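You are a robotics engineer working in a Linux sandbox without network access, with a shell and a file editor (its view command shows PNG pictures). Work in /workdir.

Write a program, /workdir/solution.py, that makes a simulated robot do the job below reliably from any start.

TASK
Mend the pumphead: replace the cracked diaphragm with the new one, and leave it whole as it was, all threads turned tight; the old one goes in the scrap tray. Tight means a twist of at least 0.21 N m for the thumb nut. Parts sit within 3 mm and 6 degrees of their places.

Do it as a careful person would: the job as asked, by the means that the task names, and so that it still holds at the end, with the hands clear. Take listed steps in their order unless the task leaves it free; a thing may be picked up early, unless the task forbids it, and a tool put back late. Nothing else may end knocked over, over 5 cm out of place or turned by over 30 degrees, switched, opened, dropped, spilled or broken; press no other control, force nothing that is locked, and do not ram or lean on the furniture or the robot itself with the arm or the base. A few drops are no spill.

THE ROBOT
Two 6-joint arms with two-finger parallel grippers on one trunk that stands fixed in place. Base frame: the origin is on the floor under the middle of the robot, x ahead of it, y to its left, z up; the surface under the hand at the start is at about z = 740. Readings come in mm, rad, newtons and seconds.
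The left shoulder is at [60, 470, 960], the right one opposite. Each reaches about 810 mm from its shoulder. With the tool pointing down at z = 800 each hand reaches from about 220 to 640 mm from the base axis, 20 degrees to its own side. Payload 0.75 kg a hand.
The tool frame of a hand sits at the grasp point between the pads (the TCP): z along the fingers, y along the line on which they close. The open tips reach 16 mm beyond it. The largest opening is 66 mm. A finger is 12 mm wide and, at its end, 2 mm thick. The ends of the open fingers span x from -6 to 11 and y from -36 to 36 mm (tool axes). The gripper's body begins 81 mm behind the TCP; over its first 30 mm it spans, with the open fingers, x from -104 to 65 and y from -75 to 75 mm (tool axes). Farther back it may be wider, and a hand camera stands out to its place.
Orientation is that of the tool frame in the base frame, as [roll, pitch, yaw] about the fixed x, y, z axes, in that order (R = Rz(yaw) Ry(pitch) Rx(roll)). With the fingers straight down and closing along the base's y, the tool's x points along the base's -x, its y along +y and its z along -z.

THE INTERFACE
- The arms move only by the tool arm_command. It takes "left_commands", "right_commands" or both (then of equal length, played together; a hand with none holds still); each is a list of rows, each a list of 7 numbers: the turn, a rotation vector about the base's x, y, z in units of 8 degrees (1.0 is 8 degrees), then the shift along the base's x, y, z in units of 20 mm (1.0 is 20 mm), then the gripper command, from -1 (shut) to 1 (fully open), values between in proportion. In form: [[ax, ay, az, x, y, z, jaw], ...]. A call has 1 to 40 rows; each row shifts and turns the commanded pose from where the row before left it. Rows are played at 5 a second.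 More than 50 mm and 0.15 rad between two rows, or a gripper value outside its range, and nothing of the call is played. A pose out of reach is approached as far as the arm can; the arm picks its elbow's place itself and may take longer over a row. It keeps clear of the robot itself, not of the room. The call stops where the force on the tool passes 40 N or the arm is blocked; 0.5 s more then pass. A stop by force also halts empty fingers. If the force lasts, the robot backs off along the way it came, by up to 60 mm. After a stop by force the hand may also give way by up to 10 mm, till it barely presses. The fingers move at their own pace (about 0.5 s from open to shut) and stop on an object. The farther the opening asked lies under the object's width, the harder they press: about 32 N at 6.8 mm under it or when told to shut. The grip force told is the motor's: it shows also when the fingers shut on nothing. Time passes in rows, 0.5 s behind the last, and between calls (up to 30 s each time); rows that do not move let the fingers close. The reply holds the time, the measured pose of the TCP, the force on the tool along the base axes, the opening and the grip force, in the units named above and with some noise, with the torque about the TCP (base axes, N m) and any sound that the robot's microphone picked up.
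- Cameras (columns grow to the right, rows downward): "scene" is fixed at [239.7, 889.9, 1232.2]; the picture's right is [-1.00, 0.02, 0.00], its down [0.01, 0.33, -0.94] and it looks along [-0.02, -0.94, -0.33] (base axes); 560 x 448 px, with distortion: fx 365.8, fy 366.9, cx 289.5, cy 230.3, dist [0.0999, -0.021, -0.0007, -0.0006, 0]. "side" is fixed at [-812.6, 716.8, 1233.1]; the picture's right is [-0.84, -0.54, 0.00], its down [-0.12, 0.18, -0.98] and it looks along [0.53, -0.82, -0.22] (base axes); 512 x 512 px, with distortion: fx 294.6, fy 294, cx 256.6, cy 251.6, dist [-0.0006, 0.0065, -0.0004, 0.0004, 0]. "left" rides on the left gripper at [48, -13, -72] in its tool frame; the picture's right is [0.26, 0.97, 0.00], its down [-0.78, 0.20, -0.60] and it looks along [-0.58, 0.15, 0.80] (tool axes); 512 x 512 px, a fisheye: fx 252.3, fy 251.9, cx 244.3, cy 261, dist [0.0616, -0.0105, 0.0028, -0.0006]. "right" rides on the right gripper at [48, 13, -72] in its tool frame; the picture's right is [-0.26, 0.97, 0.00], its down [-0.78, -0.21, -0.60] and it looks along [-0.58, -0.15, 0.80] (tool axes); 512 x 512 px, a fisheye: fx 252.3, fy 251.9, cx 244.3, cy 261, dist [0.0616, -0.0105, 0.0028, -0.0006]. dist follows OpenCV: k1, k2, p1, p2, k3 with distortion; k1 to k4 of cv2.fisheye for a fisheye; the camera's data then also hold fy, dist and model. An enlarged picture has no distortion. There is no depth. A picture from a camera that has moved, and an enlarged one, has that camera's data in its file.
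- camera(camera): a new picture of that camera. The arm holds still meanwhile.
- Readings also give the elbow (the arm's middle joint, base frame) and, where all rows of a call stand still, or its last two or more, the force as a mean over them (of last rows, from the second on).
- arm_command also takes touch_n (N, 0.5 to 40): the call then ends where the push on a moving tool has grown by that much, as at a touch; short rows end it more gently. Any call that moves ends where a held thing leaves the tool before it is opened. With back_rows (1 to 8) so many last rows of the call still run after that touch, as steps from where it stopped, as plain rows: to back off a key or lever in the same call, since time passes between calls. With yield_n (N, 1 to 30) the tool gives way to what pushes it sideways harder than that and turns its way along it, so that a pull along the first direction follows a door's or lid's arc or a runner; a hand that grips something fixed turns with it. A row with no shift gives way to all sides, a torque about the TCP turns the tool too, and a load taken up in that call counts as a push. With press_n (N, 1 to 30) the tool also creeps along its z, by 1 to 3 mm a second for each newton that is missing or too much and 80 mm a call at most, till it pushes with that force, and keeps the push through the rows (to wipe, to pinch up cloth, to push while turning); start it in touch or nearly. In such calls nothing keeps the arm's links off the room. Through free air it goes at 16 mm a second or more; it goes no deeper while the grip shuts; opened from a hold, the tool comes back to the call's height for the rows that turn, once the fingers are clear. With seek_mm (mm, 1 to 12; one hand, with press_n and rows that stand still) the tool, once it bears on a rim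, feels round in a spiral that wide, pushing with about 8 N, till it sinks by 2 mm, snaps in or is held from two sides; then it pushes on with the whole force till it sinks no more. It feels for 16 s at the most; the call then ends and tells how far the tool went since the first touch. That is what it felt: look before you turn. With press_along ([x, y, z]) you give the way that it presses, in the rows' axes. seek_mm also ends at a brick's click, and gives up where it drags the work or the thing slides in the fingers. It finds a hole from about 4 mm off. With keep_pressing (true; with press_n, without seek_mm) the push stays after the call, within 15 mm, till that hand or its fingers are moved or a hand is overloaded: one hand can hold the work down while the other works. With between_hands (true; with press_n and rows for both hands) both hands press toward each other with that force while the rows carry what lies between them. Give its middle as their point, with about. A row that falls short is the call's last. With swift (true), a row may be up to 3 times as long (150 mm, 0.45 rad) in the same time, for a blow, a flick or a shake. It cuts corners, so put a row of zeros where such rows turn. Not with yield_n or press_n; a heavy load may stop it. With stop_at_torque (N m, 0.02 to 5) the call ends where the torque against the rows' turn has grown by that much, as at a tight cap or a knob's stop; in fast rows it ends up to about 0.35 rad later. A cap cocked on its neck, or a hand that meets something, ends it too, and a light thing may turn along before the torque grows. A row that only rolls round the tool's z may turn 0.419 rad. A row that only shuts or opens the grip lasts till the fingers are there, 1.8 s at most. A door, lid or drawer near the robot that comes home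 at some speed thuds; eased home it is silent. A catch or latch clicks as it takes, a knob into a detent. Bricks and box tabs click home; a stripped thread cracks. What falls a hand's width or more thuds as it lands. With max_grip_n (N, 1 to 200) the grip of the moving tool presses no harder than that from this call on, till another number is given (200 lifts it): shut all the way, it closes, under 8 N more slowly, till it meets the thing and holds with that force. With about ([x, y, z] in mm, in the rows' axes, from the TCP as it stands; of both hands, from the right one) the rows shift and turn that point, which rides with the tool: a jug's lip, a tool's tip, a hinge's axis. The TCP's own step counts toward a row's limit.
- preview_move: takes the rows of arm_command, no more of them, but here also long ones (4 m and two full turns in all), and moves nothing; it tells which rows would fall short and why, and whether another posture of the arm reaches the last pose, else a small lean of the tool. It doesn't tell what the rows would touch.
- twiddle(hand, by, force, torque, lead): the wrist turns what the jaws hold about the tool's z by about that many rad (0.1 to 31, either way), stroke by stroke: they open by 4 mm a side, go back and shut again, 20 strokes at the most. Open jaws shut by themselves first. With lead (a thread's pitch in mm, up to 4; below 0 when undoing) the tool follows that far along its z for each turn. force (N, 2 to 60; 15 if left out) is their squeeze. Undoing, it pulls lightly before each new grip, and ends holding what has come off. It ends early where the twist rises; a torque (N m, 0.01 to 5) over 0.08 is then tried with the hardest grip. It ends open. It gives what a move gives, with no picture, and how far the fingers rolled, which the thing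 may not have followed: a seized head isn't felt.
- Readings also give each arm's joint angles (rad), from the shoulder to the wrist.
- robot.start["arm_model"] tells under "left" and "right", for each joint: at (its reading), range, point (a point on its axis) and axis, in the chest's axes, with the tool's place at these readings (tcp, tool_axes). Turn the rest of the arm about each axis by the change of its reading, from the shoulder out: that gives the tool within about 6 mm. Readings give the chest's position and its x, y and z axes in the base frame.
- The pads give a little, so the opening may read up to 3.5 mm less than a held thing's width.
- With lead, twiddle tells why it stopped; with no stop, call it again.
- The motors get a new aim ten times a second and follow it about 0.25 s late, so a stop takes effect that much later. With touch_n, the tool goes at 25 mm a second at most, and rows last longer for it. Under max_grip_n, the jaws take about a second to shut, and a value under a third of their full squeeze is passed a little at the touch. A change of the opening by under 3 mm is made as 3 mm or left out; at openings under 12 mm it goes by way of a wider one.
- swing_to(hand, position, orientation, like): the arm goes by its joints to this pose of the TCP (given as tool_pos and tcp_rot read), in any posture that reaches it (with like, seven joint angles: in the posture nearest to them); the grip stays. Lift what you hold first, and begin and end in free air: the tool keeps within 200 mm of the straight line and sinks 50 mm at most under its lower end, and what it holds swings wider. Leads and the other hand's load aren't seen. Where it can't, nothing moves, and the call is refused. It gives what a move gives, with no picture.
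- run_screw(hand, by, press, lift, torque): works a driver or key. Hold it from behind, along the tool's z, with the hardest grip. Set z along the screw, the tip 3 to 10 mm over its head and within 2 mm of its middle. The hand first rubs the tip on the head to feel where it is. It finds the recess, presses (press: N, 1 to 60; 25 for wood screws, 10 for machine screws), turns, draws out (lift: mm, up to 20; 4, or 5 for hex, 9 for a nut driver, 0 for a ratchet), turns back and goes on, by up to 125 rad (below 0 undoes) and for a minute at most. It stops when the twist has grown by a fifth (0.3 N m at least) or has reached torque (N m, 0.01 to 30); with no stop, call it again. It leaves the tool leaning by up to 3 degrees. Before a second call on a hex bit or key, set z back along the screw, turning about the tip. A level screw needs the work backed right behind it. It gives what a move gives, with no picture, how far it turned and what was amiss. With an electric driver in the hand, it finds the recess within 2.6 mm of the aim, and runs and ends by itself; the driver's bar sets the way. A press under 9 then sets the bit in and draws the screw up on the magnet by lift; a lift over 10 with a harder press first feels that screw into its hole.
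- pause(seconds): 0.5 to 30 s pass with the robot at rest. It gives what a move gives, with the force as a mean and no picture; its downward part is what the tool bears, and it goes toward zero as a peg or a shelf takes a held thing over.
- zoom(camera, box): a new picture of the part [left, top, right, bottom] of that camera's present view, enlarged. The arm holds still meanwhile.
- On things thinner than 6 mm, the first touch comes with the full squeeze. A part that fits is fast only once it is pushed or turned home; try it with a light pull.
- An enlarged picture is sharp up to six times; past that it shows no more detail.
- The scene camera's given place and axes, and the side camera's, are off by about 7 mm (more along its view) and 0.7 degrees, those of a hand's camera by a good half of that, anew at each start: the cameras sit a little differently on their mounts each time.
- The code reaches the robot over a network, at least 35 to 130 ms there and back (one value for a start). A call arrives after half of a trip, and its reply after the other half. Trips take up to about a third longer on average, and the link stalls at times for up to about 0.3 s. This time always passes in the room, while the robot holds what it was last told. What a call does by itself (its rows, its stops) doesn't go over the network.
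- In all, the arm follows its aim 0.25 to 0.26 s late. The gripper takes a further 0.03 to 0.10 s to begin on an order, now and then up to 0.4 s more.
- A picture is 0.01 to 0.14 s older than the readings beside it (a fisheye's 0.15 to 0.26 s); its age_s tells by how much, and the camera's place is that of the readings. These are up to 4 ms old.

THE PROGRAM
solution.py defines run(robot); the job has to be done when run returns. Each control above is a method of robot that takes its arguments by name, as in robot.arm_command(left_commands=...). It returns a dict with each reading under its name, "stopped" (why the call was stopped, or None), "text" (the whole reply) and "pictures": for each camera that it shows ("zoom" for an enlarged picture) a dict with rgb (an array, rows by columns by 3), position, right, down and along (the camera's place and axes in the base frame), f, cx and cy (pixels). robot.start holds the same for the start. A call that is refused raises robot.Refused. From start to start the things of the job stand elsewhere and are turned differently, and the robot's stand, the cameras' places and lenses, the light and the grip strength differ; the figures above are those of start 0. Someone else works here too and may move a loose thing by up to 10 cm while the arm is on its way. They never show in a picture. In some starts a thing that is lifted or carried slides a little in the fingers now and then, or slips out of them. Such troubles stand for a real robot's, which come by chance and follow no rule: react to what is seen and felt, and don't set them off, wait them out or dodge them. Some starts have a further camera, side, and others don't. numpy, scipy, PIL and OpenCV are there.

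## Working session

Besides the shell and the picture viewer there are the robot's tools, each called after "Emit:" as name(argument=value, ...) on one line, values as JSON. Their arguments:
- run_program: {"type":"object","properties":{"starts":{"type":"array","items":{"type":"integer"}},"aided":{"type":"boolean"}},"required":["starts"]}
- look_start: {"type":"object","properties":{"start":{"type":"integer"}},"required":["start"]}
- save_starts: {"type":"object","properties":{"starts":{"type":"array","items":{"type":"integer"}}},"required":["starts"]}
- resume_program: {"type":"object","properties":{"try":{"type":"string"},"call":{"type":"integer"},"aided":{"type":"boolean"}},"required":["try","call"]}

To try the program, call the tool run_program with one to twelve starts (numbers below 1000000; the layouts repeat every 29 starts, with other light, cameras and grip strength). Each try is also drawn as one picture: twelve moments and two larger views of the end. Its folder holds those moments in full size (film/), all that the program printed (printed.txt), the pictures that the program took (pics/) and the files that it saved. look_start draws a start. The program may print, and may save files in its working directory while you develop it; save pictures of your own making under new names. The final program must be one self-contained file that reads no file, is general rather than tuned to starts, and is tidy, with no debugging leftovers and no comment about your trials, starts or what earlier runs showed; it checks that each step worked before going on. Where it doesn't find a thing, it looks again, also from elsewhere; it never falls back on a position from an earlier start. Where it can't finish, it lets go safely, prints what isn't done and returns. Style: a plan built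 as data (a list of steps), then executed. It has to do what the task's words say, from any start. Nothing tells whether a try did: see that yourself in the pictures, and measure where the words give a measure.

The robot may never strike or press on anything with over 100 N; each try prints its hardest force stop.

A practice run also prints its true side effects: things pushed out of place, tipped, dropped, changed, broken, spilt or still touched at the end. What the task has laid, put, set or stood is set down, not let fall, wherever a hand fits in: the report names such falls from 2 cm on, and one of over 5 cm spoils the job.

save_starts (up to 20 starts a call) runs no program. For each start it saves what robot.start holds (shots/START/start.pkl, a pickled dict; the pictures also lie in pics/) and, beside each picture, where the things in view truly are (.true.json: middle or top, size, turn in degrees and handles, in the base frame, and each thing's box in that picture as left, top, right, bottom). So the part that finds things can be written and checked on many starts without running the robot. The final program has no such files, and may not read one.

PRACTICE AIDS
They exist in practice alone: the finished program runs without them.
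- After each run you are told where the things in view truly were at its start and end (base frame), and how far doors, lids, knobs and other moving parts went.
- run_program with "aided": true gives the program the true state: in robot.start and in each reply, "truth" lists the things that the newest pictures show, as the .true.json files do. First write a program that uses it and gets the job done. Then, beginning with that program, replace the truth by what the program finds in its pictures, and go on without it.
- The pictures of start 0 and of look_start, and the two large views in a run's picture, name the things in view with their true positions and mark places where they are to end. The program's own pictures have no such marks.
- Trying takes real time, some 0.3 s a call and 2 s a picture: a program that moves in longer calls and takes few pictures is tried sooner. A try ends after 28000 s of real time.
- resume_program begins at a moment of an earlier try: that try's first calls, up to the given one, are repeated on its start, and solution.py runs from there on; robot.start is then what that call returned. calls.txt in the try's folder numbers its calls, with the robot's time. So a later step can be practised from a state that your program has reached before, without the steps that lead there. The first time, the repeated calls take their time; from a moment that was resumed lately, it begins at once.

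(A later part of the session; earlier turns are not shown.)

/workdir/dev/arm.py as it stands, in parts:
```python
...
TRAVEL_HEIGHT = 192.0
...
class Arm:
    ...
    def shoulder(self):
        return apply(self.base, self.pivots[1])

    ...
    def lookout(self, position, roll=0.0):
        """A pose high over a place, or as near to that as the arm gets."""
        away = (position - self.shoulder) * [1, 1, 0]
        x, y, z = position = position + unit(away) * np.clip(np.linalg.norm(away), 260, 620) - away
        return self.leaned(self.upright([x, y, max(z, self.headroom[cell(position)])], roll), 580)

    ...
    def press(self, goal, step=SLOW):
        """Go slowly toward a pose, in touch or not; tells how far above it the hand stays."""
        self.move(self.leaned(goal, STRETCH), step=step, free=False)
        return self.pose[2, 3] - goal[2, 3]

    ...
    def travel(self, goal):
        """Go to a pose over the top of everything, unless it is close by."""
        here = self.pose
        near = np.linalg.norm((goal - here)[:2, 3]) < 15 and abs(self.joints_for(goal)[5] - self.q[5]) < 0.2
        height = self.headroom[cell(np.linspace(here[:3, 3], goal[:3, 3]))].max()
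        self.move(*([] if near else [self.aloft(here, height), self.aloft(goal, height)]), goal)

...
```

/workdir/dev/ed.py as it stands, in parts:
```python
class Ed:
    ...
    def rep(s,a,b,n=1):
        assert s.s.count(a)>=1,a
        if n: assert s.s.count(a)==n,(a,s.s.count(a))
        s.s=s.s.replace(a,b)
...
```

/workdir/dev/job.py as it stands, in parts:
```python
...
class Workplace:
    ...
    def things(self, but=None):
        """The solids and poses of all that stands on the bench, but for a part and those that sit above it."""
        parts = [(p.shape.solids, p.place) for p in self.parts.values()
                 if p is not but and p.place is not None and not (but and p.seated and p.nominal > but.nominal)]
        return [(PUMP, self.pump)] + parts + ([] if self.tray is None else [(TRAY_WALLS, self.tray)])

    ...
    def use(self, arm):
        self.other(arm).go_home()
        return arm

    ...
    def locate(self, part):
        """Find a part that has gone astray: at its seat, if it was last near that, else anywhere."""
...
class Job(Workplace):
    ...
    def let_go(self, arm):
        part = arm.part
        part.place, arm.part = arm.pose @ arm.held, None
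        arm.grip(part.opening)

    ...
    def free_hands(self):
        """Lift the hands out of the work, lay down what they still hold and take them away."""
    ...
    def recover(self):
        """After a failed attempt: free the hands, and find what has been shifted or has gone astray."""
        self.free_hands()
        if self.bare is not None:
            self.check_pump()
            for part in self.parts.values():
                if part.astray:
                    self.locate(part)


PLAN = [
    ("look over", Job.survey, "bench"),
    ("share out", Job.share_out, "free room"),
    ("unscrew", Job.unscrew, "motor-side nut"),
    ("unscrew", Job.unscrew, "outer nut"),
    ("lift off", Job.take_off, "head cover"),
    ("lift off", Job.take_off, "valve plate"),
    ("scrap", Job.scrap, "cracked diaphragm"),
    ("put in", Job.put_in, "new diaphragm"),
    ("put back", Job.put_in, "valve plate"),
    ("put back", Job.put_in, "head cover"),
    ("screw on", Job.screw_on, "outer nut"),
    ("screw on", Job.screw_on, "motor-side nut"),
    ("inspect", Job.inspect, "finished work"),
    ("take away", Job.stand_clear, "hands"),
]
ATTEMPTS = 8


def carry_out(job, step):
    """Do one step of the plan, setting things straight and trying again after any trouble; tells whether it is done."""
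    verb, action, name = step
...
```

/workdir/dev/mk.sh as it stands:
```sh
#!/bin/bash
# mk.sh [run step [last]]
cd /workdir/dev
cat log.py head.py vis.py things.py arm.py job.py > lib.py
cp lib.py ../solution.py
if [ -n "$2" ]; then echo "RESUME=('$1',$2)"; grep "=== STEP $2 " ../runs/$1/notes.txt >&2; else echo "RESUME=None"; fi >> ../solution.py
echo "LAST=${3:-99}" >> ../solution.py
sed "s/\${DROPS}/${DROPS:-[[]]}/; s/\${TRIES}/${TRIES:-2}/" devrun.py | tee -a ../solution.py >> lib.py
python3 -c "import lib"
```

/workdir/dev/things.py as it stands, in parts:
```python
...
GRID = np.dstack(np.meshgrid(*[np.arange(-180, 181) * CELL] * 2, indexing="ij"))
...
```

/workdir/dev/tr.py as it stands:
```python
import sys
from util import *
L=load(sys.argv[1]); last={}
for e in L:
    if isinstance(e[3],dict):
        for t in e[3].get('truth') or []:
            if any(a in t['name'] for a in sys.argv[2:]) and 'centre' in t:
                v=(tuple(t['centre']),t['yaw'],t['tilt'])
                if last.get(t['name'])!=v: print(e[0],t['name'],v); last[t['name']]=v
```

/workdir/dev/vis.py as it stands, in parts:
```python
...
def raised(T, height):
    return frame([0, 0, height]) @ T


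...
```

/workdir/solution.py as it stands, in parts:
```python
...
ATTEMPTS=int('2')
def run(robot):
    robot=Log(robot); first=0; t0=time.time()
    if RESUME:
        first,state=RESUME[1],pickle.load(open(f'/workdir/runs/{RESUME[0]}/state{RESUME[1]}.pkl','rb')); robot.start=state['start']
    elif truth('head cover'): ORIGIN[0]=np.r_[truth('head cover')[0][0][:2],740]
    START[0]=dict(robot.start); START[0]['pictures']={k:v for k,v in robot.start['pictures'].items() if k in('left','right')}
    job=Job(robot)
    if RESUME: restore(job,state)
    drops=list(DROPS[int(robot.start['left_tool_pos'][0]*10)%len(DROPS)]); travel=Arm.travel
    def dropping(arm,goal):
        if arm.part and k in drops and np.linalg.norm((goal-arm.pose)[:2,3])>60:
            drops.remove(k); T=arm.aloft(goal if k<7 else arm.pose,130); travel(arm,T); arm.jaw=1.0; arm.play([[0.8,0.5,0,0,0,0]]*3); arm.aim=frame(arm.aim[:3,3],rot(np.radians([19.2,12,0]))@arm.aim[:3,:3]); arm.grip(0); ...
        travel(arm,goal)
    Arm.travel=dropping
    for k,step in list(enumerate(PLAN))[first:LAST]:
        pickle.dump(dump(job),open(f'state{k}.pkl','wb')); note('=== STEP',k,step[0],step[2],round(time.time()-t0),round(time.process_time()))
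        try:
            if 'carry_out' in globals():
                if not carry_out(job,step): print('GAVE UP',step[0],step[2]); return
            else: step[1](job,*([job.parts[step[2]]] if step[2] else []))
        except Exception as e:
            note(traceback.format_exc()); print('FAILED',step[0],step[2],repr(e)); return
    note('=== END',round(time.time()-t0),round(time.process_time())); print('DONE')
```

```bash
cd /workdir/dev && cat ed.py && cat > /tmp/p4.py <<'EOF'
import sys; sys.path.insert(0,'/workdir/dev')
from ed import Ed
with Ed('job.py') as e:
    e.rep('''                if part.astray:
                    self.locate(part)

''','''                if part.astray:
                    self.locate(part)

    def unload(self, arm):
        """Lower the held part over the widest bare patch in reach till it bears on something, and let go."""
        in_reach = np.abs(np.linalg.norm(GRID - arm.shoulder[:2], axis=2) - 430) < 130
        spot = GRID.reshape(-1, 2)[ndimage.distance_transform_edt(self.bare & in_reach).argmax()]
        self.use(arm).travel(arm.lookout(np.r_[spot, TRAVEL_HEIGHT]))
        for _ in range(30):
            if arm.press(raised(arm.pose, -14)) > 8:
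                break
        self.let_go(arm)

    def give_up(self):
        """Let go safely and take the hands away."""
        for attempt in range(4):
            try:
                for arm in self.arms:
                    if arm.part and attempt > 1:
                        self.unload(arm)
                return self.free_hands()
            except self.troubles as trouble:
                print(f"Trouble while letting go: {trouble}.")

''')
open('/workdir/dev/finalrun.py','w').write('''

def run(robot):
    job, steps = Job(robot), list(PLAN)
    try:
        while steps and carry_out(job, steps[0]):
            steps.pop(0)
    finally:
        if steps:
            job.give_up()
            print("Not done: " + "; ".join(f"{verb} the {name}" for verb, _, name in steps) + ".")
        else:
            print("The pump head is mended, and the cracked diaphragm lies in the scrap tray.")
''')
open('/workdir/dev/final.sh','w').write('''#!/bin/bash
cd /workdir/dev
{ cat head.py; tail -n +5 vis.py; cat things.py arm.py job.py finalrun.py; } | grep -v '# dev$' > final.py
python3 -c "import final" && cp final.py ../solution.py && wc ../solution.py
awk 'length>130{print FILENAME": "FNR": "length}' final.py
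''')
EOF
python3 /tmp/p4.py && chmod +x final.sh && ./final.sh && python3 -m pyflakes final.py; TRIES=6 ./mk.sh
```

```text
class Ed:
    def __init__(s,f): s.f=f; s.s=open(f).read()
    def __enter__(s): return s
    def __exit__(s,t,*a):
        if t is None: open(s.f,'w').write(s.s)
    def rep(s,a,b,n=1):
        assert s.s.count(a)>=1,a
        if n: assert s.s.count(a)==n,(a,s.s.count(a))
        s.s=s.s.replace(a,b)
    def fn(s,name,text):
        "replace a def (method or function) by text"
        import re
        m=list(re.finditer(r'^( *)def '+name+r'\(',s.s,re.M)); assert len(m)==1,(name,len(m)); m=m[0]
        e=re.compile(r'\n+(?= {0,%d}\S)'%len(m.group(1))).search(s.s,m.end()); end=e.start() if e else len(s.s.rstrip())
        s.s=s.s[:m.start()]+text.strip('\n')+s.s[end:] if text else s.s[:m.start()].rstrip('\n')+s.s[end:]
 1725 10379 85932 ../solution.py
python3.13: No module named pyflakes
```

```bash
cd /workdir/dev && TRIES=6 ./mk.sh && tail -32 ../solution.py | head -12
```

```text
            s['axes'][5]*=-1; s['zero'][5]*=-1; s['q'][5]*=-1; s['errors'][11]*=-1
            for v in s['pump_views']:
                if v[0] is not s['q']: v[0][5]*=-1
        vars(a).update(s); a.part=a.part and job.parts[a.part]
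    vars(job).update(d)
    for p in job.parts.values(): p.arm={a.side:a for a in job.arms}.get(p.arm)
START=[None]
DROPS=[[]]
ATTEMPTS=int('6')
def run(robot):
    robot=Log(robot); first=0; t0=time.time()
    if RESUME:
```

Emit:
run_program(starts=[7,20,15,2,13,14,16,18], aided=true)

```text
start 7: the program ran to its end; ended at 1478 s after 857 calls; force stops 0; side effects: none; picture: runs/027_start7/film.png
truly, at the start (base frame, mm): new diaphragm middle [421.0, 183.0, 752.0], turned 119.0 degrees; valve plate middle [482.0, -80.0, 844.0], turned -90.0 degrees; head cover middle [482.0, -80.0, 862.0], turned -90.0 degrees; thumb nut middle [482.0, -41.0, 878.0], turned -90.0 degrees; thumb nut middle [482.0, -119.0, 878.0], turned -90.0 degrees; scrap tray top [492.0, -315.0, 744.0], turned 90.0 degrees; spares block middle [482.0, 90.0, 748.0], turned -90.0 degrees; blue lead middle [409.0, 273.0, 743.0]; spare pump middle [482.0, -120.0, 810.0], turned -90.0 degrees; blue plug middle [503.0, 249.0, 746.0], turned 90.0 degrees; blue plug middle [503.0, 296.0, 746.0], turned 90.0 degrees; blue lead middle [409.0, 368.0, 743.0]; blue plug middle [503.0, 344.0, 746.0], turned 90.0 degrees; scrap tray middle [492.0, -315.0, 752.0], turned -90.0 degrees; blue plug middle [503.0, 391.0, 746.0], turned 90.0 degrees
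truly, at the end (base frame, mm): new diaphragm middle [483.0, -80.0, 833.0], turned -121.0 degrees; valve plate middle [483.0, -80.0, 844.0], turned -90.0 degrees; head cover middle [482.0, -81.0, 862.0], turned -90.0 degrees; thumb nut middle [482.0, -41.0, 878.0], turned 14.0 degrees; thumb nut middle [482.0, -119.0, 878.0], turned -76.0 degrees; cracked diaphragm middle [493.0, -315.0, 756.0], turned 118.0 degrees; scrap tray top [492.0, -315.0, 744.0], turned 90.0 degrees; blue lead middle [409.0, 368.0, 743.0]; cold pack middle [452.0, -490.0, 748.0], turned -95.0 degrees; blue lead middle [409.0, 273.0, 743.0]; blue plug middle [503.0, 391.0, 746.0], turned 90.0 degrees; blue plug middle [503.0, 438.0, 746.0], turned 90.0 degrees; scrap tray middle [492.0, -315.0, 752.0], turned -90.0 degrees; blue plug middle [503.0, 344.0, 746.0], turned 90.0 degrees; blue plug middle [503.0, 296.0, 746.0], turned 90.0 degrees; blue plug middle [503.0, 249.0, 746.0], turned 90.0 degrees
truly, parts that move: brown mailer left inner wall turns from 90 (shut) to 0 (open) degrees: 0 at the start, 0 to 0 on the way, 0 at the end; brown mailer left wall top turns from 90 (shut) to 0 (open) degrees: 0 at the start, 0 to 0 on the way, 0 at the end; brown mailer left front ear turns from 90 (shut) to 0 (open) degrees: -0 at the start, -0 to -0 on the way, -0 at the end; brown mailer left outer wall turns from 90 (shut) to 0 (open) degrees: -0 at the start, -0 to -0 on the way, -0 at the end; brown mailer left back ear turns from 90 (shut) to 0 (open) degrees: 0 at the start, 0 to 0 on the way, 0 at the end
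DONE

start 20: the program ran to its end; ended at 1317 s after 787 calls; force stops 0; side effects: none; picture: runs/027_start20/film.png
truly, at the start (base frame, mm): new diaphragm middle [352.0, 269.0, 752.0], turned 29.0 degrees; valve plate middle [332.0, 20.0, 844.0], turned -90.0 degrees; head cover middle [332.0, 20.0, 862.0], turned -90.0 degrees; thumb nut middle [332.0, 59.0, 878.0], turned -90.0 degrees; thumb nut middle [332.0, -19.0, 878.0], turned -90.0 degrees; scrap tray top [342.0, -215.0, 744.0], turned 90.0 degrees; spare pump middle [332.0, -20.0, 810.0], turned -90.0 degrees; spares block middle [332.0, 190.0, 748.0], turned -90.0 degrees; scrap tray middle [342.0, -215.0, 752.0], turned -90.0 degrees; leaflet middle [591.0, 119.0, 873.0], turned -72.0 degrees; blue plug middle [353.0, 349.0, 746.0], turned 90.0 degrees; blue lead middle [259.0, 373.0, 743.0]; blue plug middle [353.0, 396.0, 746.0], turned 90.0 degrees; cold pack middle [302.0, -390.0, 748.0], turned -95.0 degrees; sample case middle [412.0, -390.0, 749.0], turned -86.0 degrees; blue plug middle [353.0, 444.0, 746.0], turned 90.0 degrees
truly, at the end (base frame, mm): valve plate middle [332.0, 20.0, 844.0], turned -90.0 degrees; head cover middle [333.0, 21.0, 862.0], turned -90.0 degrees; thumb nut middle [332.0, 59.0, 878.0], turned 171.0 degrees; thumb nut middle [332.0, -19.0, 878.0], turned -17.0 degrees; cracked diaphragm middle [343.0, -214.0, 756.0], turned -60.0 degrees; scrap tray top [342.0, -215.0, 744.0], turned 90.0 degrees; cold pack middle [302.0, -390.0, 748.0], turned -95.0 degrees; blue plug middle [353.0, 396.0, 746.0], turned 90.0 degrees; blue plug middle [353.0, 444.0, 746.0], turned 90.0 degrees; blue plug middle [353.0, 349.0, 746.0], turned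 90.0 degrees; sample case middle [412.0, -390.0, 749.0], turned -86.0 degrees; blue lead middle [259.0, 373.0, 743.0]; blue plug middle [353.0, 491.0, 746.0], turned 90.0 degrees; blue lead middle [259.0, 468.0, 743.0]; brown mailer left inner wall middle [319.0, -506.0, 741.0], turned to 0.0 degrees (shut 90.0, open 0.0); blue plug middle [353.0, 538.0, 746.0], turned 90.0 degrees
truly, parts that move: brown mailer left inner wall turns from 90 (shut) to 0 (open) degrees: 0 at the start, 0 to 0 on the way, 0 at the end; brown mailer left wall top turns from 90 (shut) to 0 (open) degrees: 0 at the start, 0 to 0 on the way, 0 at the end; brown mailer left outer wall turns from 90 (shut) to 0 (open) degrees: -0 at the start, -0 to -0 on the way, -0 at the end; brown mailer left back ear turns from 90 (shut) to 0 (open) degrees: 0 at the start, 0 to 0 on the way, 0 at the end; brown mailer left front ear turns from 90 (shut) to 0 (open) degrees: -0 at the start, -0 to -0 on the way, -0 at the end; brown mailer left lid wing turns from 90 (shut) to 0 (open) degrees: 0 at the start, 0 to 0 on the way, 0 at the end
DONE

start 15: the program ran to its end; ended at 2040 s after 1322 calls; force stops 0; side effects: none; picture: runs/027_start15/film.png
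truly, at the start (base frame, mm): new diaphragm middle [456.0, 37.0, 752.0], turned -158.0 degrees; valve plate middle [432.0, -80.0, 844.0], turned -90.0 degrees; head cover middle [432.0, -80.0, 862.0], turned -90.0 degrees; thumb nut middle [432.0, -41.0, 878.0], turned -90.0 degrees; thumb nut middle [432.0, -119.0, 878.0], turned -90.0 degrees; scrap tray top [442.0, -315.0, 744.0], turned 90.0 degrees; scrap tray middle [442.0, -315.0, 752.0], turned -90.0 degrees; spare pump middle [432.0, -120.0, 810.0], turned -90.0 degrees; blue lead middle [359.0, 273.0, 743.0]; blue plug middle [453.0, 249.0, 746.0], turned 90.0 degrees; spares block middle [552.0, 69.0, 748.0], turned -76.0 degrees; cold pack middle [402.0, -490.0, 748.0], turned -95.0 degrees; blue plug middle [453.0, 296.0, 746.0], turned 90.0 degrees; sample case middle [512.0, -490.0, 749.0], turned -86.0 degrees; blue plug middle [453.0, 344.0, 746.0], turned 90.0 degrees; blue lead middle [359.0, 368.0, 743.0]
truly, at the end (base frame, mm): new diaphragm middle [663.0, 117.0, 752.0], turned -124.0 degrees; valve plate middle [582.0, -339.0, 750.0], turned -90.0 degrees; head cover middle [313.0, -178.0, 748.0], turned -90.0 degrees; thumb nut middle [325.0, -308.0, 748.0], turned 165.0 degrees; thumb nut middle [554.0, -228.0, 748.0], turned 170.0 degrees; cracked diaphragm middle [443.0, -313.0, 756.0], turned -90.0 degrees; scrap tray top [442.0, -315.0, 744.0], turned 90.0 degrees; spares block middle [552.0, 69.0, 748.0], turned -76.0 degrees; blue plug middle [453.0, 249.0, 746.0], turned 90.0 degrees; blue plug middle [453.0, 296.0, 746.0], turned 90.0 degrees; cold pack middle [402.0, -490.0, 748.0], turned -95.0 degrees; spare pump middle [432.0, -120.0, 810.0], turned -90.0 degrees; scrap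 tray middle [442.0, -315.0, 752.0], turned -90.0 degrees; blue plug middle [453.0, 344.0, 746.0], turned 90.0 degrees; blue lead middle [359.0, 273.0, 743.0]; leaflet middle [790.0, -106.0, 873.0], turned -102.0 degrees
truly, parts that move: brown mailer left inner wall turns from 90 (shut) to 0 (open) degrees: 0 at the start, 0 to 0 on the way, 0 at the end; brown mailer left wall top turns from 90 (shut) to 0 (open) degrees: 0 at the start, 0 to 0 on the way, 0 at the end; brown mailer left front ear turns from 90 (shut) to 0 (open) degrees: -0 at the start, -0 to -0 on the way, -0 at the end
Trouble while trying to put in the new diaphragm: the new diaphragm does not go in.
Trouble while trying to put in the new diaphragm: the new diaphragm is not where it was.
Trouble while trying to put in the new diaphragm: the new diaphragm does not go in.
Trouble while trying to put in the new diaphragm: the new diaphragm does not go in.
Trouble while trying to put in the new diaphragm: stopped in row 19 (right hand): the held thing left the tool; the commanded pose is now the measured one.
Trouble while trying to put in the new diaphragm: no hand can get at the new diaphragm.
GAVE UP put in new diaphragm

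start 2: the program ran to its end; ended at 1285 s after 770 calls; force stops 0; side effects: none; picture: runs/027_start2/film.png
truly, at the start (base frame, mm): new diaphragm middle [425.0, 283.0, 752.0], turned -121.0 degrees; valve plate middle [382.0, 20.0, 844.0], turned -90.0 degrees; head cover middle [382.0, 20.0, 862.0], turned -90.0 degrees; thumb nut middle [382.0, 59.0, 878.0], turned -90.0 degrees; thumb nut middle [382.0, -19.0, 878.0], turned -90.0 degrees; scrap tray top [392.0, -215.0, 744.0], turned 90.0 degrees; spare pump middle [382.0, -20.0, 810.0], turned -90.0 degrees; spares block middle [382.0, 190.0, 748.0], turned -90.0 degrees; scrap tray middle [392.0, -215.0, 752.0], turned -90.0 degrees; blue plug middle [403.0, 349.0, 746.0], turned 90.0 degrees; blue lead middle [309.0, 373.0, 743.0]; blue plug middle [403.0, 396.0, 746.0], turned 90.0 degrees; leaflet middle [670.0, -2.0, 873.0], turned -101.0 degrees; cold pack middle [352.0, -390.0, 748.0], turned -95.0 degrees; blue plug middle [403.0, 444.0, 746.0], turned 90.0 degrees; sample case middle [462.0, -390.0, 749.0], turned -86.0 degrees
truly, at the end (base frame, mm): new diaphragm middle [382.0, 19.0, 833.0], turned 74.0 degrees; valve plate middle [382.0, 21.0, 844.0], turned -90.0 degrees; head cover middle [382.0, 20.0, 862.0], turned -90.0 degrees; thumb nut middle [382.0, 59.0, 878.0], turned -23.0 degrees; thumb nut middle [382.0, -19.0, 878.0], turned 35.0 degrees; cracked diaphragm middle [393.0, -214.0, 756.0], turned -75.0 degrees; scrap tray top [392.0, -215.0, 744.0], turned 90.0 degrees; cold pack middle [352.0, -390.0, 748.0], turned -95.0 degrees; blue lead middle [309.0, 373.0, 743.0]; blue plug middle [403.0, 396.0, 746.0], turned 90.0 degrees; blue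 lead middle [309.0, 468.0, 743.0]; blue plug middle [403.0, 349.0, 746.0], turned 90.0 degrees; blue plug middle [403.0, 444.0, 746.0], turned 90.0 degrees; blue plug middle [403.0, 491.0, 746.0], turned 90.0 degrees; sample case middle [462.0, -390.0, 749.0], turned -86.0 degrees; brown mailer left inner wall middle [369.0, -506.0, 741.0], turned to 0.0 degrees (shut 90.0, open 0.0)
truly, parts that move: brown mailer left inner wall turns from 90 (shut) to 0 (open) degrees: 0 at the start, 0 to 0 on the way, 0 at the end; brown mailer left wall top turns from 90 (shut) to 0 (open) degrees: 0 at the start, 0 to 0 on the way, 0 at the end; brown mailer left outer wall turns from 90 (shut) to 0 (open) degrees: -0 at the start, -0 to -0 on the way, -0 at the end; brown mailer left front ear turns from 90 (shut) to 0 (open) degrees: -0 at the start, -0 to -0 on the way, -0 at the end; brown mailer left back ear turns from 90 (shut) to 0 (open) degrees: 0 at the start, 0 to 0 on the way, 0 at the end
DONE

start 13: the program ran to its end; ended at 677 s after 377 calls; force stops 0; side effects: none; picture: runs/027_start13/film.png
truly, at the start (base frame, mm): new diaphragm middle [277.0, 58.0, 752.0], turned -46.0 degrees; valve plate middle [382.0, -30.0, 844.0], turned -90.0 degrees; head cover middle [382.0, -30.0, 862.0], turned -90.0 degrees; thumb nut middle [382.0, 9.0, 878.0], turned -90.0 degrees; thumb nut middle [382.0, -69.0, 878.0], turned -90.0 degrees; scrap tray top [392.0, -265.0, 744.0], turned 90.0 degrees; scrap tray middle [392.0, -265.0, 752.0], turned -90.0 degrees; spare pump middle [382.0, -70.0, 810.0], turned -90.0 degrees; spares block middle [382.0, 140.0, 748.0], turned -90.0 degrees; cold pack middle [352.0, -440.0, 748.0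], turned -95.0 degrees; sample case middle [462.0, -440.0, 749.0], turned -86.0 degrees; blue lead middle [309.0, 323.0, 743.0]; blue plug middle [403.0, 299.0, 746.0], turned 90.0 degrees; brown mailer left inner wall middle [369.0, -556.0, 741.0], turned to 0.0 degrees (shut 90.0, open 0.0); blue plug middle [403.0, 346.0, 746.0], turned 90.0 degrees; leaflet middle [635.0, 22.0, 873.0], turned -97.0 degrees
truly, at the end (base frame, mm): new diaphragm middle [277.0, 58.0, 752.0], turned -46.0 degrees; valve plate middle [382.0, -30.0, 844.0], turned -90.0 degrees; head cover middle [382.0, -30.0, 862.0], turned -90.0 degrees; thumb nut middle [383.0, 218.0, 748.0], turned -160.0 degrees; thumb nut middle [523.0, -249.0, 748.0], turned 167.0 degrees; scrap tray top [392.0, -265.0, 744.0], turned 90.0 degrees; spare pump middle [382.0, -70.0, 810.0], turned -90.0 degrees; blue lead middle [309.0, 418.0, 743.0]; blue plug middle [403.0, 394.0, 746.0], turned 90.0 degrees; blue plug middle [403.0, 441.0, 746.0], turned 90.0 degrees; blue lead middle [309.0, 323.0, 743.0]; blue plug middle [403.0, 346.0, 746.0], turned 90.0 degrees; blue plug middle [403.0, 488.0, 746.0], turned 90.0 degrees; blue plug middle [403.0, 299.0, 746.0], turned 90.0 degrees; spares block middle [382.0, 140.0, 748.0], turned -90.0 degrees; leaflet middle [647.0, 31.0, 873.0], turned -95.0 degrees
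truly, parts that move: brown mailer left inner wall turns from 90 (shut) to 0 (open) degrees: 0 at the start, 0 to 0 on the way, 0 at the end; brown mailer left wall top turns from 90 (shut) to 0 (open) degrees: 0 at the start, 0 to 0 on the way, 0 at the end; brown mailer left outer wall turns from 90 (shut) to 0 (open) degrees: -0 at the start, -0 to -0 on the way, -0 at the end; brown mailer left front ear turns from 90 (shut) to 0 (open) degrees: -0 at the start, -0 to -0 on the way, -0 at the end
Trouble while trying to lift off the head cover: stopped in row 7 (right hand): the held thing left the tool; the commanded pose is now the measured one.
Trouble while trying to lift off the head cover: the pump is not in sight.
Trouble while trying to lift off the head cover: the pump is not in sight.
Trouble while trying to lift off the head cover: the pump is not in sight.
Trouble while trying to lift off the head cover: the pump is not in sight.
Trouble while trying to lift off the head cover: the pump is not in sight.
GAVE UP lift off head cover

start 14: the program ran to its end; ended at 1345 s after 795 calls; force stops 1, the hardest at 40 N; side effects: none; picture: runs/027_start14/film.png
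truly, at the start (base frame, mm): new diaphragm middle [396.0, 262.0, 752.0], turned -116.0 degrees; valve plate middle [382.0, 20.0, 844.0], turned -90.0 degrees; head cover middle [382.0, 20.0, 862.0], turned -90.0 degrees; thumb nut middle [382.0, 59.0, 878.0], turned -90.0 degrees; thumb nut middle [382.0, -19.0, 878.0], turned -90.0 degrees; scrap tray top [392.0, -215.0, 744.0], turned 90.0 degrees; spare pump middle [382.0, -20.0, 810.0], turned -90.0 degrees; spares block middle [382.0, 190.0, 748.0], turned -90.0 degrees; scrap tray middle [392.0, -215.0, 752.0], turned -90.0 degrees; blue plug middle [403.0, 349.0, 746.0], turned 90.0 degrees; leaflet middle [632.0, 32.0, 873.0], turned -75.0 degrees; blue lead middle [309.0, 373.0, 743.0]; cold pack middle [352.0, -390.0, 748.0], turned -95.0 degrees; blue plug middle [403.0, 396.0, 746.0], turned 90.0 degrees; sample case middle [462.0, -390.0, 749.0], turned -86.0 degrees; blue plug middle [403.0, 444.0, 746.0], turned 90.0 degrees
truly, at the end (base frame, mm): new diaphragm middle [382.0, 20.0, 833.0], turned 83.0 degrees; valve plate middle [382.0, 20.0, 844.0], turned -90.0 degrees; head cover middle [381.0, 19.0, 862.0], turned -90.0 degrees; thumb nut middle [382.0, 59.0, 878.0], turned -6.0 degrees; thumb nut middle [382.0, -19.0, 878.0], turned -21.0 degrees; cracked diaphragm middle [394.0, -213.0, 756.0], turned 129.0 degrees; scrap tray top [392.0, -215.0, 744.0], turned 90.0 degrees; cold pack middle [352.0, -390.0, 748.0], turned -95.0 degrees; blue lead middle [309.0, 373.0, 743.0]; blue plug middle [403.0, 396.0, 746.0], turned 90.0 degrees; blue plug middle [403.0, 349.0, 746.0], turned 90.0 degrees; blue lead middle [309.0, 468.0, 743.0]; blue plug middle [403.0, 444.0, 746.0], turned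 90.0 degrees; blue plug middle [403.0, 491.0, 746.0], turned 90.0 degrees; sample case middle [462.0, -390.0, 749.0], turned -86.0 degrees; brown mailer left inner wall middle [369.0, -506.0, 741.0], turned to 0.0 degrees (shut 90.0, open 0.0)
truly, parts that move: brown mailer left inner wall turns from 90 (shut) to 0 (open) degrees: 0 at the start, 0 to 0 on the way, 0 at the end; brown mailer left wall top turns from 90 (shut) to 0 (open) degrees: 0 at the start, 0 to 0 on the way, 0 at the end; brown mailer left outer wall turns from 90 (shut) to 0 (open) degrees: -0 at the start, -0 to -0 on the way, -0 at the end; brown mailer left front ear turns from 90 (shut) to 0 (open) degrees: -0 at the start, -0 to -0 on the way, -0 at the end; brown mailer left back ear turns from 90 (shut) to 0 (open) degrees: 0 at the start, 0 to 0 on the way, 0 at the end; brown mailer left lid wing turns from 90 (shut) to 0 (open) degrees: 0 at the start, 0 to 0 on the way, 0 at the end
Trouble while trying to lift off the valve plate: stopped in row 30 (left hand): the force on the tool passed its limit at 40 N (the readings are from after the stop); the commanded pose is now the measured one.
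DONE

start 16: the program ran to its end; ended at 1417 s after 833 calls; force stops 0; side effects: none; picture: runs/027_start16/film.png
truly, at the start (base frame, mm): new diaphragm middle [324.0, 6.0, 752.0], turned 33.0 degrees; valve plate middle [432.0, -30.0, 844.0], turned -90.0 degrees; head cover middle [432.0, -30.0, 862.0], turned -90.0 degrees; thumb nut middle [432.0, 9.0, 878.0], turned -90.0 degrees; thumb nut middle [432.0, -69.0, 878.0], turned -90.0 degrees; scrap tray top [442.0, -265.0, 744.0], turned 90.0 degrees; spares block middle [432.0, 140.0, 748.0], turned -90.0 degrees; spare pump middle [432.0, -70.0, 810.0], turned -90.0 degrees; blue lead middle [359.0, 323.0, 743.0]; blue plug middle [453.0, 299.0, 746.0], turned 90.0 degrees; scrap tray middle [442.0, -265.0, 752.0], turned -90.0 degrees; leaflet middle [655.0, 25.0, 873.0], turned -80.0 degrees; blue plug middle [453.0, 346.0, 746.0], turned 90.0 degrees; blue plug middle [453.0, 394.0, 746.0], turned 90.0 degrees; blue lead middle [359.0, 418.0, 743.0]; cold pack middle [402.0, -440.0, 748.0], turned -95.0 degrees
truly, at the end (base frame, mm): valve plate middle [432.0, -29.0, 844.0], turned -90.0 degrees; head cover middle [432.0, -29.0, 862.0], turned -90.0 degrees; thumb nut middle [432.0, 9.0, 878.0], turned 7.0 degrees; thumb nut middle [432.0, -69.0, 878.0], turned -13.0 degrees; cracked diaphragm middle [445.0, -262.0, 756.0], turned -75.0 degrees; scrap tray top [442.0, -265.0, 744.0], turned 90.0 degrees; blue lead middle [359.0, 418.0, 743.0]; cold pack middle [402.0, -440.0, 748.0], turned -95.0 degrees; blue lead middle [359.0, 323.0, 743.0]; blue plug middle [453.0, 394.0, 746.0], turned 90.0 degrees; blue plug middle [453.0, 441.0, 746.0], turned 90.0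 degrees; blue plug middle [453.0, 346.0, 746.0], turned 90.0 degrees; blue plug middle [453.0, 488.0, 746.0], turned 90.0 degrees; blue plug middle [453.0, 299.0, 746.0], turned 90.0 degrees; scrap tray middle [442.0, -265.0, 752.0], turned -90.0 degrees; sample case middle [512.0, -440.0, 749.0], turned -86.0 degrees
truly, parts that move: brown mailer left inner wall turns from 90 (shut) to 0 (open) degrees: 0 at the start, 0 to 0 on the way, 0 at the end; brown mailer left wall top turns from 90 (shut) to 0 (open) degrees: 0 at the start, 0 to 0 on the way, 0 at the end; brown mailer left front ear turns from 90 (shut) to 0 (open) degrees: -0 at the start, -0 to -0 on the way, -0 at the end; brown mailer left outer wall turns from 90 (shut) to 0 (open) degrees: -0 at the start, -0 to -0 on the way, -0 at the end
DONE

start 18: the program ran to its end; ended at 1280 s after 736 calls; force stops 0; side effects: none; picture: runs/027_start18/film.png
truly, at the start (base frame, mm): new diaphragm middle [469.0, 307.0, 752.0], turned -13.0 degrees; valve plate middle [382.0, 70.0, 844.0], turned -90.0 degrees; head cover middle [382.0, 70.0, 862.0], turned -90.0 degrees; thumb nut middle [382.0, 109.0, 878.0], turned -90.0 degrees; thumb nut middle [382.0, 31.0, 878.0], turned -90.0 degrees; scrap tray top [392.0, -165.0, 744.0], turned 90.0 degrees; spare pump middle [382.0, 30.0, 810.0], turned -90.0 degrees; scrap tray middle [392.0, -165.0, 752.0], turned -90.0 degrees; spares block middle [382.0, 240.0, 748.0], turned -90.0 degrees; blue lead middle [309.0, 423.0, 743.0]; blue plug middle [403.0, 399.0, 746.0], turned 90.0 degrees; cold pack middle [352.0, -340.0, 748.0], turned -95.0 degrees
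truly, at the end (base frame, mm): new diaphragm middle [382.0, 69.0, 833.0], turned 152.0 degrees; valve plate middle [382.0, 70.0, 844.0], turned -90.0 degrees; head cover middle [383.0, 70.0, 862.0], turned -90.0 degrees; thumb nut middle [382.0, 109.0, 878.0], turned -12.0 degrees; thumb nut middle [382.0, 31.0, 878.0], turned -11.0 degrees; cracked diaphragm middle [392.0, -165.0, 756.0], turned -75.0 degrees; scrap tray top [392.0, -165.0, 744.0], turned 90.0 degrees; cold pack middle [352.0, -340.0, 748.0], turned -95.0 degrees; blue lead middle [309.0, 423.0, 743.0]; blue plug middle [403.0, 399.0, 746.0], turned 90.0 degrees; brown mailer left inner wall middle [369.0, -456.0, 741.0], turned to 0.0 degrees (shut 90.0, open 0.0); blue plug middle [403.0, 446.0, 746.0], turned 90.0 degrees; brown mailer left wall top middle [369.0, -490.0, 741.0], turned to 0.0 degrees (shut 90.0, open 0.0); blue plug middle [403.0, 494.0, 746.0], turned 90.0 degrees; blue lead middle [309.0, 518.0, 743.0]; sample case middle [462.0, -340.0, 749.0], turned -86.0 degrees
truly, parts that move: brown mailer left inner wall turns from 90 (shut) to 0 (open) degrees: 0 at the start, 0 to 0 on the way, 0 at the end; brown mailer left wall top turns from 90 (shut) to 0 (open) degrees: 0 at the start, 0 to 0 on the way, 0 at the end; brown mailer left outer wall turns from 90 (shut) to 0 (open) degrees: -0 at the start, -0 to -0 on the way, -0 at the end; brown mailer left front ear turns from 90 (shut) to 0 (open) degrees: -0 at the start, -0 to -0 on the way, -0 at the end; brown mailer left back ear turns from 90 (shut) to 0 (open) degrees: 0 at the start, 0 to 0 on the way, 0 at the end
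DONE
```

```bash
cd /workdir/dev; cat nt.sh tb.sh sh.py rd.py; grep -n "=== STEP" ../runs/027_start13/notes.txt; W=230 ./nt.sh 027_start13 255 300
```

```text
#!/bin/bash
# nt.sh run [from [to]]
grep -v '^ *[~^]*$' /workdir/runs/$1/notes.txt | grep -v '^    [a-z]' | grep -v Traceback | sed 's/  */ /g; s/\[ /[/g; s/File "solution.py", //' | awk -v a=${2:-0} -v b=${3:-99999} '{ if ($1 ~ /^[0-9]+$/) n=$1; if (n>=a && n<=b) print }' | cut -c1-${W:-190}
#!/bin/bash
# tb.sh run [lines before] [after]: context of troubles
grep -v '^ *[~^]*$' /workdir/runs/$1/notes.txt | grep -v '^    [a-z]' | grep -v Traceback | grep -v 'stop_at_torque.*torque' | sed -E 's/  +/ /g; s/\[ /[/g; s/np.float64//g; s/([0-9]\.[0-9])[0-9]+/\1/g' | awk '/File "solution/{f=f" "$NF; next} /Trouble:/{print "TROUBLE" f " : " substr($0,20,50); f=""; next} {print}' | grep -B${2:-3} -A${3:-0} TROUBLE | cut -c1-${W:-150}
import sys
from util import *
L,K=looks(sys.argv[1]); ns=[int(x) for x in sys.argv[3:]]
box={'c':(140,150,400,410),'f':(0,0,512,512),'m':(80,80,440,440)}[sys.argv[2]]
ims=[]
for k in K:
    if k[0] in ns:
        im=k[-1]['rgb'][box[1]:box[3],box[0]:box[2]].copy(); cv2.putText(im,str(k[0]),(3,14),0,.45,(255,255,0),1); ims.append(im)
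tile(ims,min(3,len(ims)),500)
import sys
from util import *
np.set_printoptions(precision=3,suppress=True,linewidth=200)
L=load(sys.argv[1]); a,b=int(sys.argv[2]),int(sys.argv[3]); s=sys.argv[4]
for e in L:
    if isinstance(e[3],dict) and a<=e[0]<=b and 'time' in e[3]:
        print(e[0],e[1][:3],e[3]['time'],len(e[2].get(s+'_commands',[])),e[2].get('max_grip_n',''),e[3][s+'_tool_pos'],e[3][s+'_joint angles'][6],'w',e[3][s+'_grip_width'],e[3][s+'_finger_force'],'F',e[3][s+'_contact_force'],e[3][s+'_wrist_torque'])
1:0 === STEP 0 look over bench 0 1
38:60 === STEP 1 share out free room 97 16
49:60 === STEP 2 unscrew motor-side nut 98 17
76:166 === STEP 3 unscrew outer nut 266 19
103:271 === STEP 4 lift off head cover 430 23
255 spot outer nut left 0.21 [0. 250. 0. 0. 0. 45.]
258 held outer nut 0.73 0.81 52 [-0.07 0.39 0.27 -1.34 -0.09 -0. ] at [-2.28 249.78 48.73] 1.06 true [-2 249 57] y-160 t1 [141 -219 8] y167 t0
262 held outer nut 0.81 0.83 55 at [-0.98 249.56 16.79] 0.18 true [0 248 25] y-160 t2 [141 -219 8] y167 t0
265 held outer nut 0.81 0.76 50 at [-0.58 250. 5.63] 0.17 true [0 249 14] y-160 t2 [141 -219 8] y167 t0
266 down 1.5 [-0.54 249.57 0.34] [2.0, -1.1, 2.7]
267 down 4 [0.57 248.96 -0.19] [-3.4, 1.4, 5.0]
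271 sight outer nut 0.91 82 [0.3 248.83 0.27] 0.81 true [1 248 8] y-160 t0 [141 -219 8] y167 t0
271 === STEP 4 lift off head cover 430 23
271 choose head cover 1.9 ('right', np.float64(0.0), np.float64(0.6477682961123582))
277 sight head cover 0.96 162 [0.05 -0.47 114.11] 0.3 true [0 0 122] y-90 t0
280 sight head cover 0.92 122 [-0.07 -0.43 114.18] 0.14 true [0 0 122] y-90 t0
293 sight head cover 0.93 125 [-0.19 -0.58 114.29] 0.23 true [0 0 122] y-90 t0
295 >> arm_command {} stopped in row 7 (right hand): the held thing left the tool; the commanded pose is now the measured one []
 line 820, in move
 line 800, in follow
 line 788, in send
 line 775, in play
<run_path>.Trouble: stopped in row 7 (right hand): the held thing left the tool; the commanded pose is now the measured one
```

```bash
cd /workdir/dev && grep -h "mark\|in tray" ../runs/027_*/notes.txt | sed 's/np.float[0-9]*//g; s/np.int64//g' | cut -c1-150; grep "=== STEP" ../runs/027_start15/notes.txt
```

```text
789 mark valve plate [(0.51334906), (0.4940653)]
789 mark head cover [(0.5178905), (0.54362226)]
793 in tray [((1.0), (140), np.True_)]
827 mark valve plate [(0.40530524), (0.47367468)]
827 mark head cover [(0.5043008), (0.538636)]
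831 in tray [((1.0), (140), np.True_)]
728 mark valve plate [(0.4664075), (0.47147936)]
728 mark head cover [(0.5333968), (0.5309811)]
734 in tray [((1.0), (142), np.True_), ((0.5625), (36), np.False_)]
764 mark valve plate [(0.45007825), (0.48280096)]
764 mark head cover [(0.45326918), (0.45032865)]
768 in tray [((1.0), (141), np.True_)]
781 mark valve plate [(0.46459636), (0.49307945)]
781 mark head cover [(0.55055714), (0.5455955)]
785 in tray [((1.0), (141), np.True_)]
852 mark valve plate [(0.46907237), (0.44441092)]
852 mark head cover [(0.56631005), (0.5010059)]
855 in tray [((0.9929078014184397), (140), np.True_)]
0 === STEP 0 look over bench 0 1
60 === STEP 1 share out free room 97 15
60 === STEP 2 unscrew motor-side nut 98 16
157 === STEP 3 unscrew outer nut 251 19
261 === STEP 4 lift off head cover 428 21
295 === STEP 5 lift off valve plate 473 22
333 === STEP 6 scrap cracked diaphragm 525 24
373 === STEP 7 put in new diaphragm 576 27
```

```bash
cd /workdir/dev && W=230 ./nt.sh 027_start13 296 330 | grep -v "^ line"; python3 rd.py 027_start13 288 304 right; python3 tr.py 027_start13 cover | tail -5; python3 sh.py 027_start13 f 293 304 307
```

```text
304 check pump 0.42 163 [0.29 -0.02 1.36 0.83 0.7 0.05]
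307 check pump 0.55 248 [0.81 1.19 4.05 0.39 -0.42 0.02]
310 check pump 0.49 226 [-0.43 -0.41 1.52 0.51 0.89 0.03]
313 check pump 0.47 219 [0.93 0.2 1.14 0.03 -1.19 0.08]
<run_path>.Trouble: the pump is not in sight
320 check pump 0.41 158 [-0. 0.1 2.56 0.81 0.6 0.05]
323 check pump 0.56 254 [0.58 1.49 4.59 0.57 -0.45 0.01]
326 check pump 0.51 233 [-0.72 -1.29 -3.05 -0.16 1.23 0.02]
329 check pump 0.45 212 [1. 0.24 0.94 0.08 -1.19 0.07]
<run_path>.Trouble: the pump is not in sight
288 arm 476.4 3  [384.3, -32.7, 871.1] -0.651 w 65.9 0.1 F [4.8, 6.6, 0.0] [-0.12, 0.06, 0.02]
289 arm 477.6 3  [385.2, -31.7, 874.2] -0.649 w 65.9 0.0 F [3.6, 5.1, 0.7] [-0.13, 0.03, -0.02]
290 arm 478.7 3  [384.1, -32.4, 873.4] -0.649 w 65.9 0.1 F [-1.7, -1.0, -1.7] [-0.04, -0.04, -0.01]
291 arm 480.6 3 200 [384.8, -32.5, 873.6] -0.651 w 55.6 32.9 F [-0.3, -0.2, -0.1] [-0.03, -0.02, 0.01]
292 pau 481.6 0  [384.8, -32.5, 873.7] -0.651 w 55.6 33.0 F [-0.6, 0.3, 0.2] [-0.02, -0.04, 0.01]
294 arm 483.9 8  [385.2, -32.9, 886.1] -0.651 w 55.6 32.3 F [4.7, 6.4, -2.1] [-0.17, 0.08, 0.04]
295 arm 486.1 8  [385.6, -31.5, 903.6] -0.651 w 0.0 26.0 F [1.3, 2.3, 1.2] [-0.08, 0.14, 0.01]
296 arm 487.6 3 200 [385.7, -31.5, 905.7] -0.649 w 65.9 0.0 F [-6.1, -7.6, -1.3] [0.12, -0.14, 0.01]
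297 arm 490.8 13  [385.9, -30.8, 928.5] -0.649 w 65.9 0.0 F [1.7, 2.1, -0.4] [0.01, 0.0, -0.02]
298 arm 492.5 6  [385.0, -31.5, 989.6] -0.649 w 65.9 0.0 F [1.2, 0.9, 0.7] [0.04, 0.02, -0.02]
299 swi 494.7 0  [330.3, -399.0, 1025.4] -0.007 w 65.9 0.1 F [4.7, 1.4, 1.4] [0.03, 0.1, 0.02]
300 arm 495.8 0  [330.0, -399.1, 1025.2] -0.005 w 65.9 0.1 F [4.4, 1.0, 1.8] [0.02, 0.07, 0.0]
301 swi 496.6 0  [330.0, -399.2, 1025.2] -0.005 w 65.9 0.1 F [5.6, 1.5, 2.0] [0.05, 0.05, 0.01]
302 arm 501.7 23  [384.7, -35.9, 999.4] -0.007 w 65.9 0.1 F [1.6, 1.4, 0.4] [-0.05, 0.1, 0.04]
303 pau 502.8 0  [384.7, -35.9, 999.4] -0.007 w 65.9 0.0 F [1.4, 1.0, 1.9] [-0.05, 0.12, 0.01]
0 head cover ((382.0, -30.0, 862.0), -90.0, 0)
294 head cover ((382.0, -30.0, 875.0), -90.0, 0)
295 head cover ((382.0, -30.0, 862.0), -90.0, 0)
```

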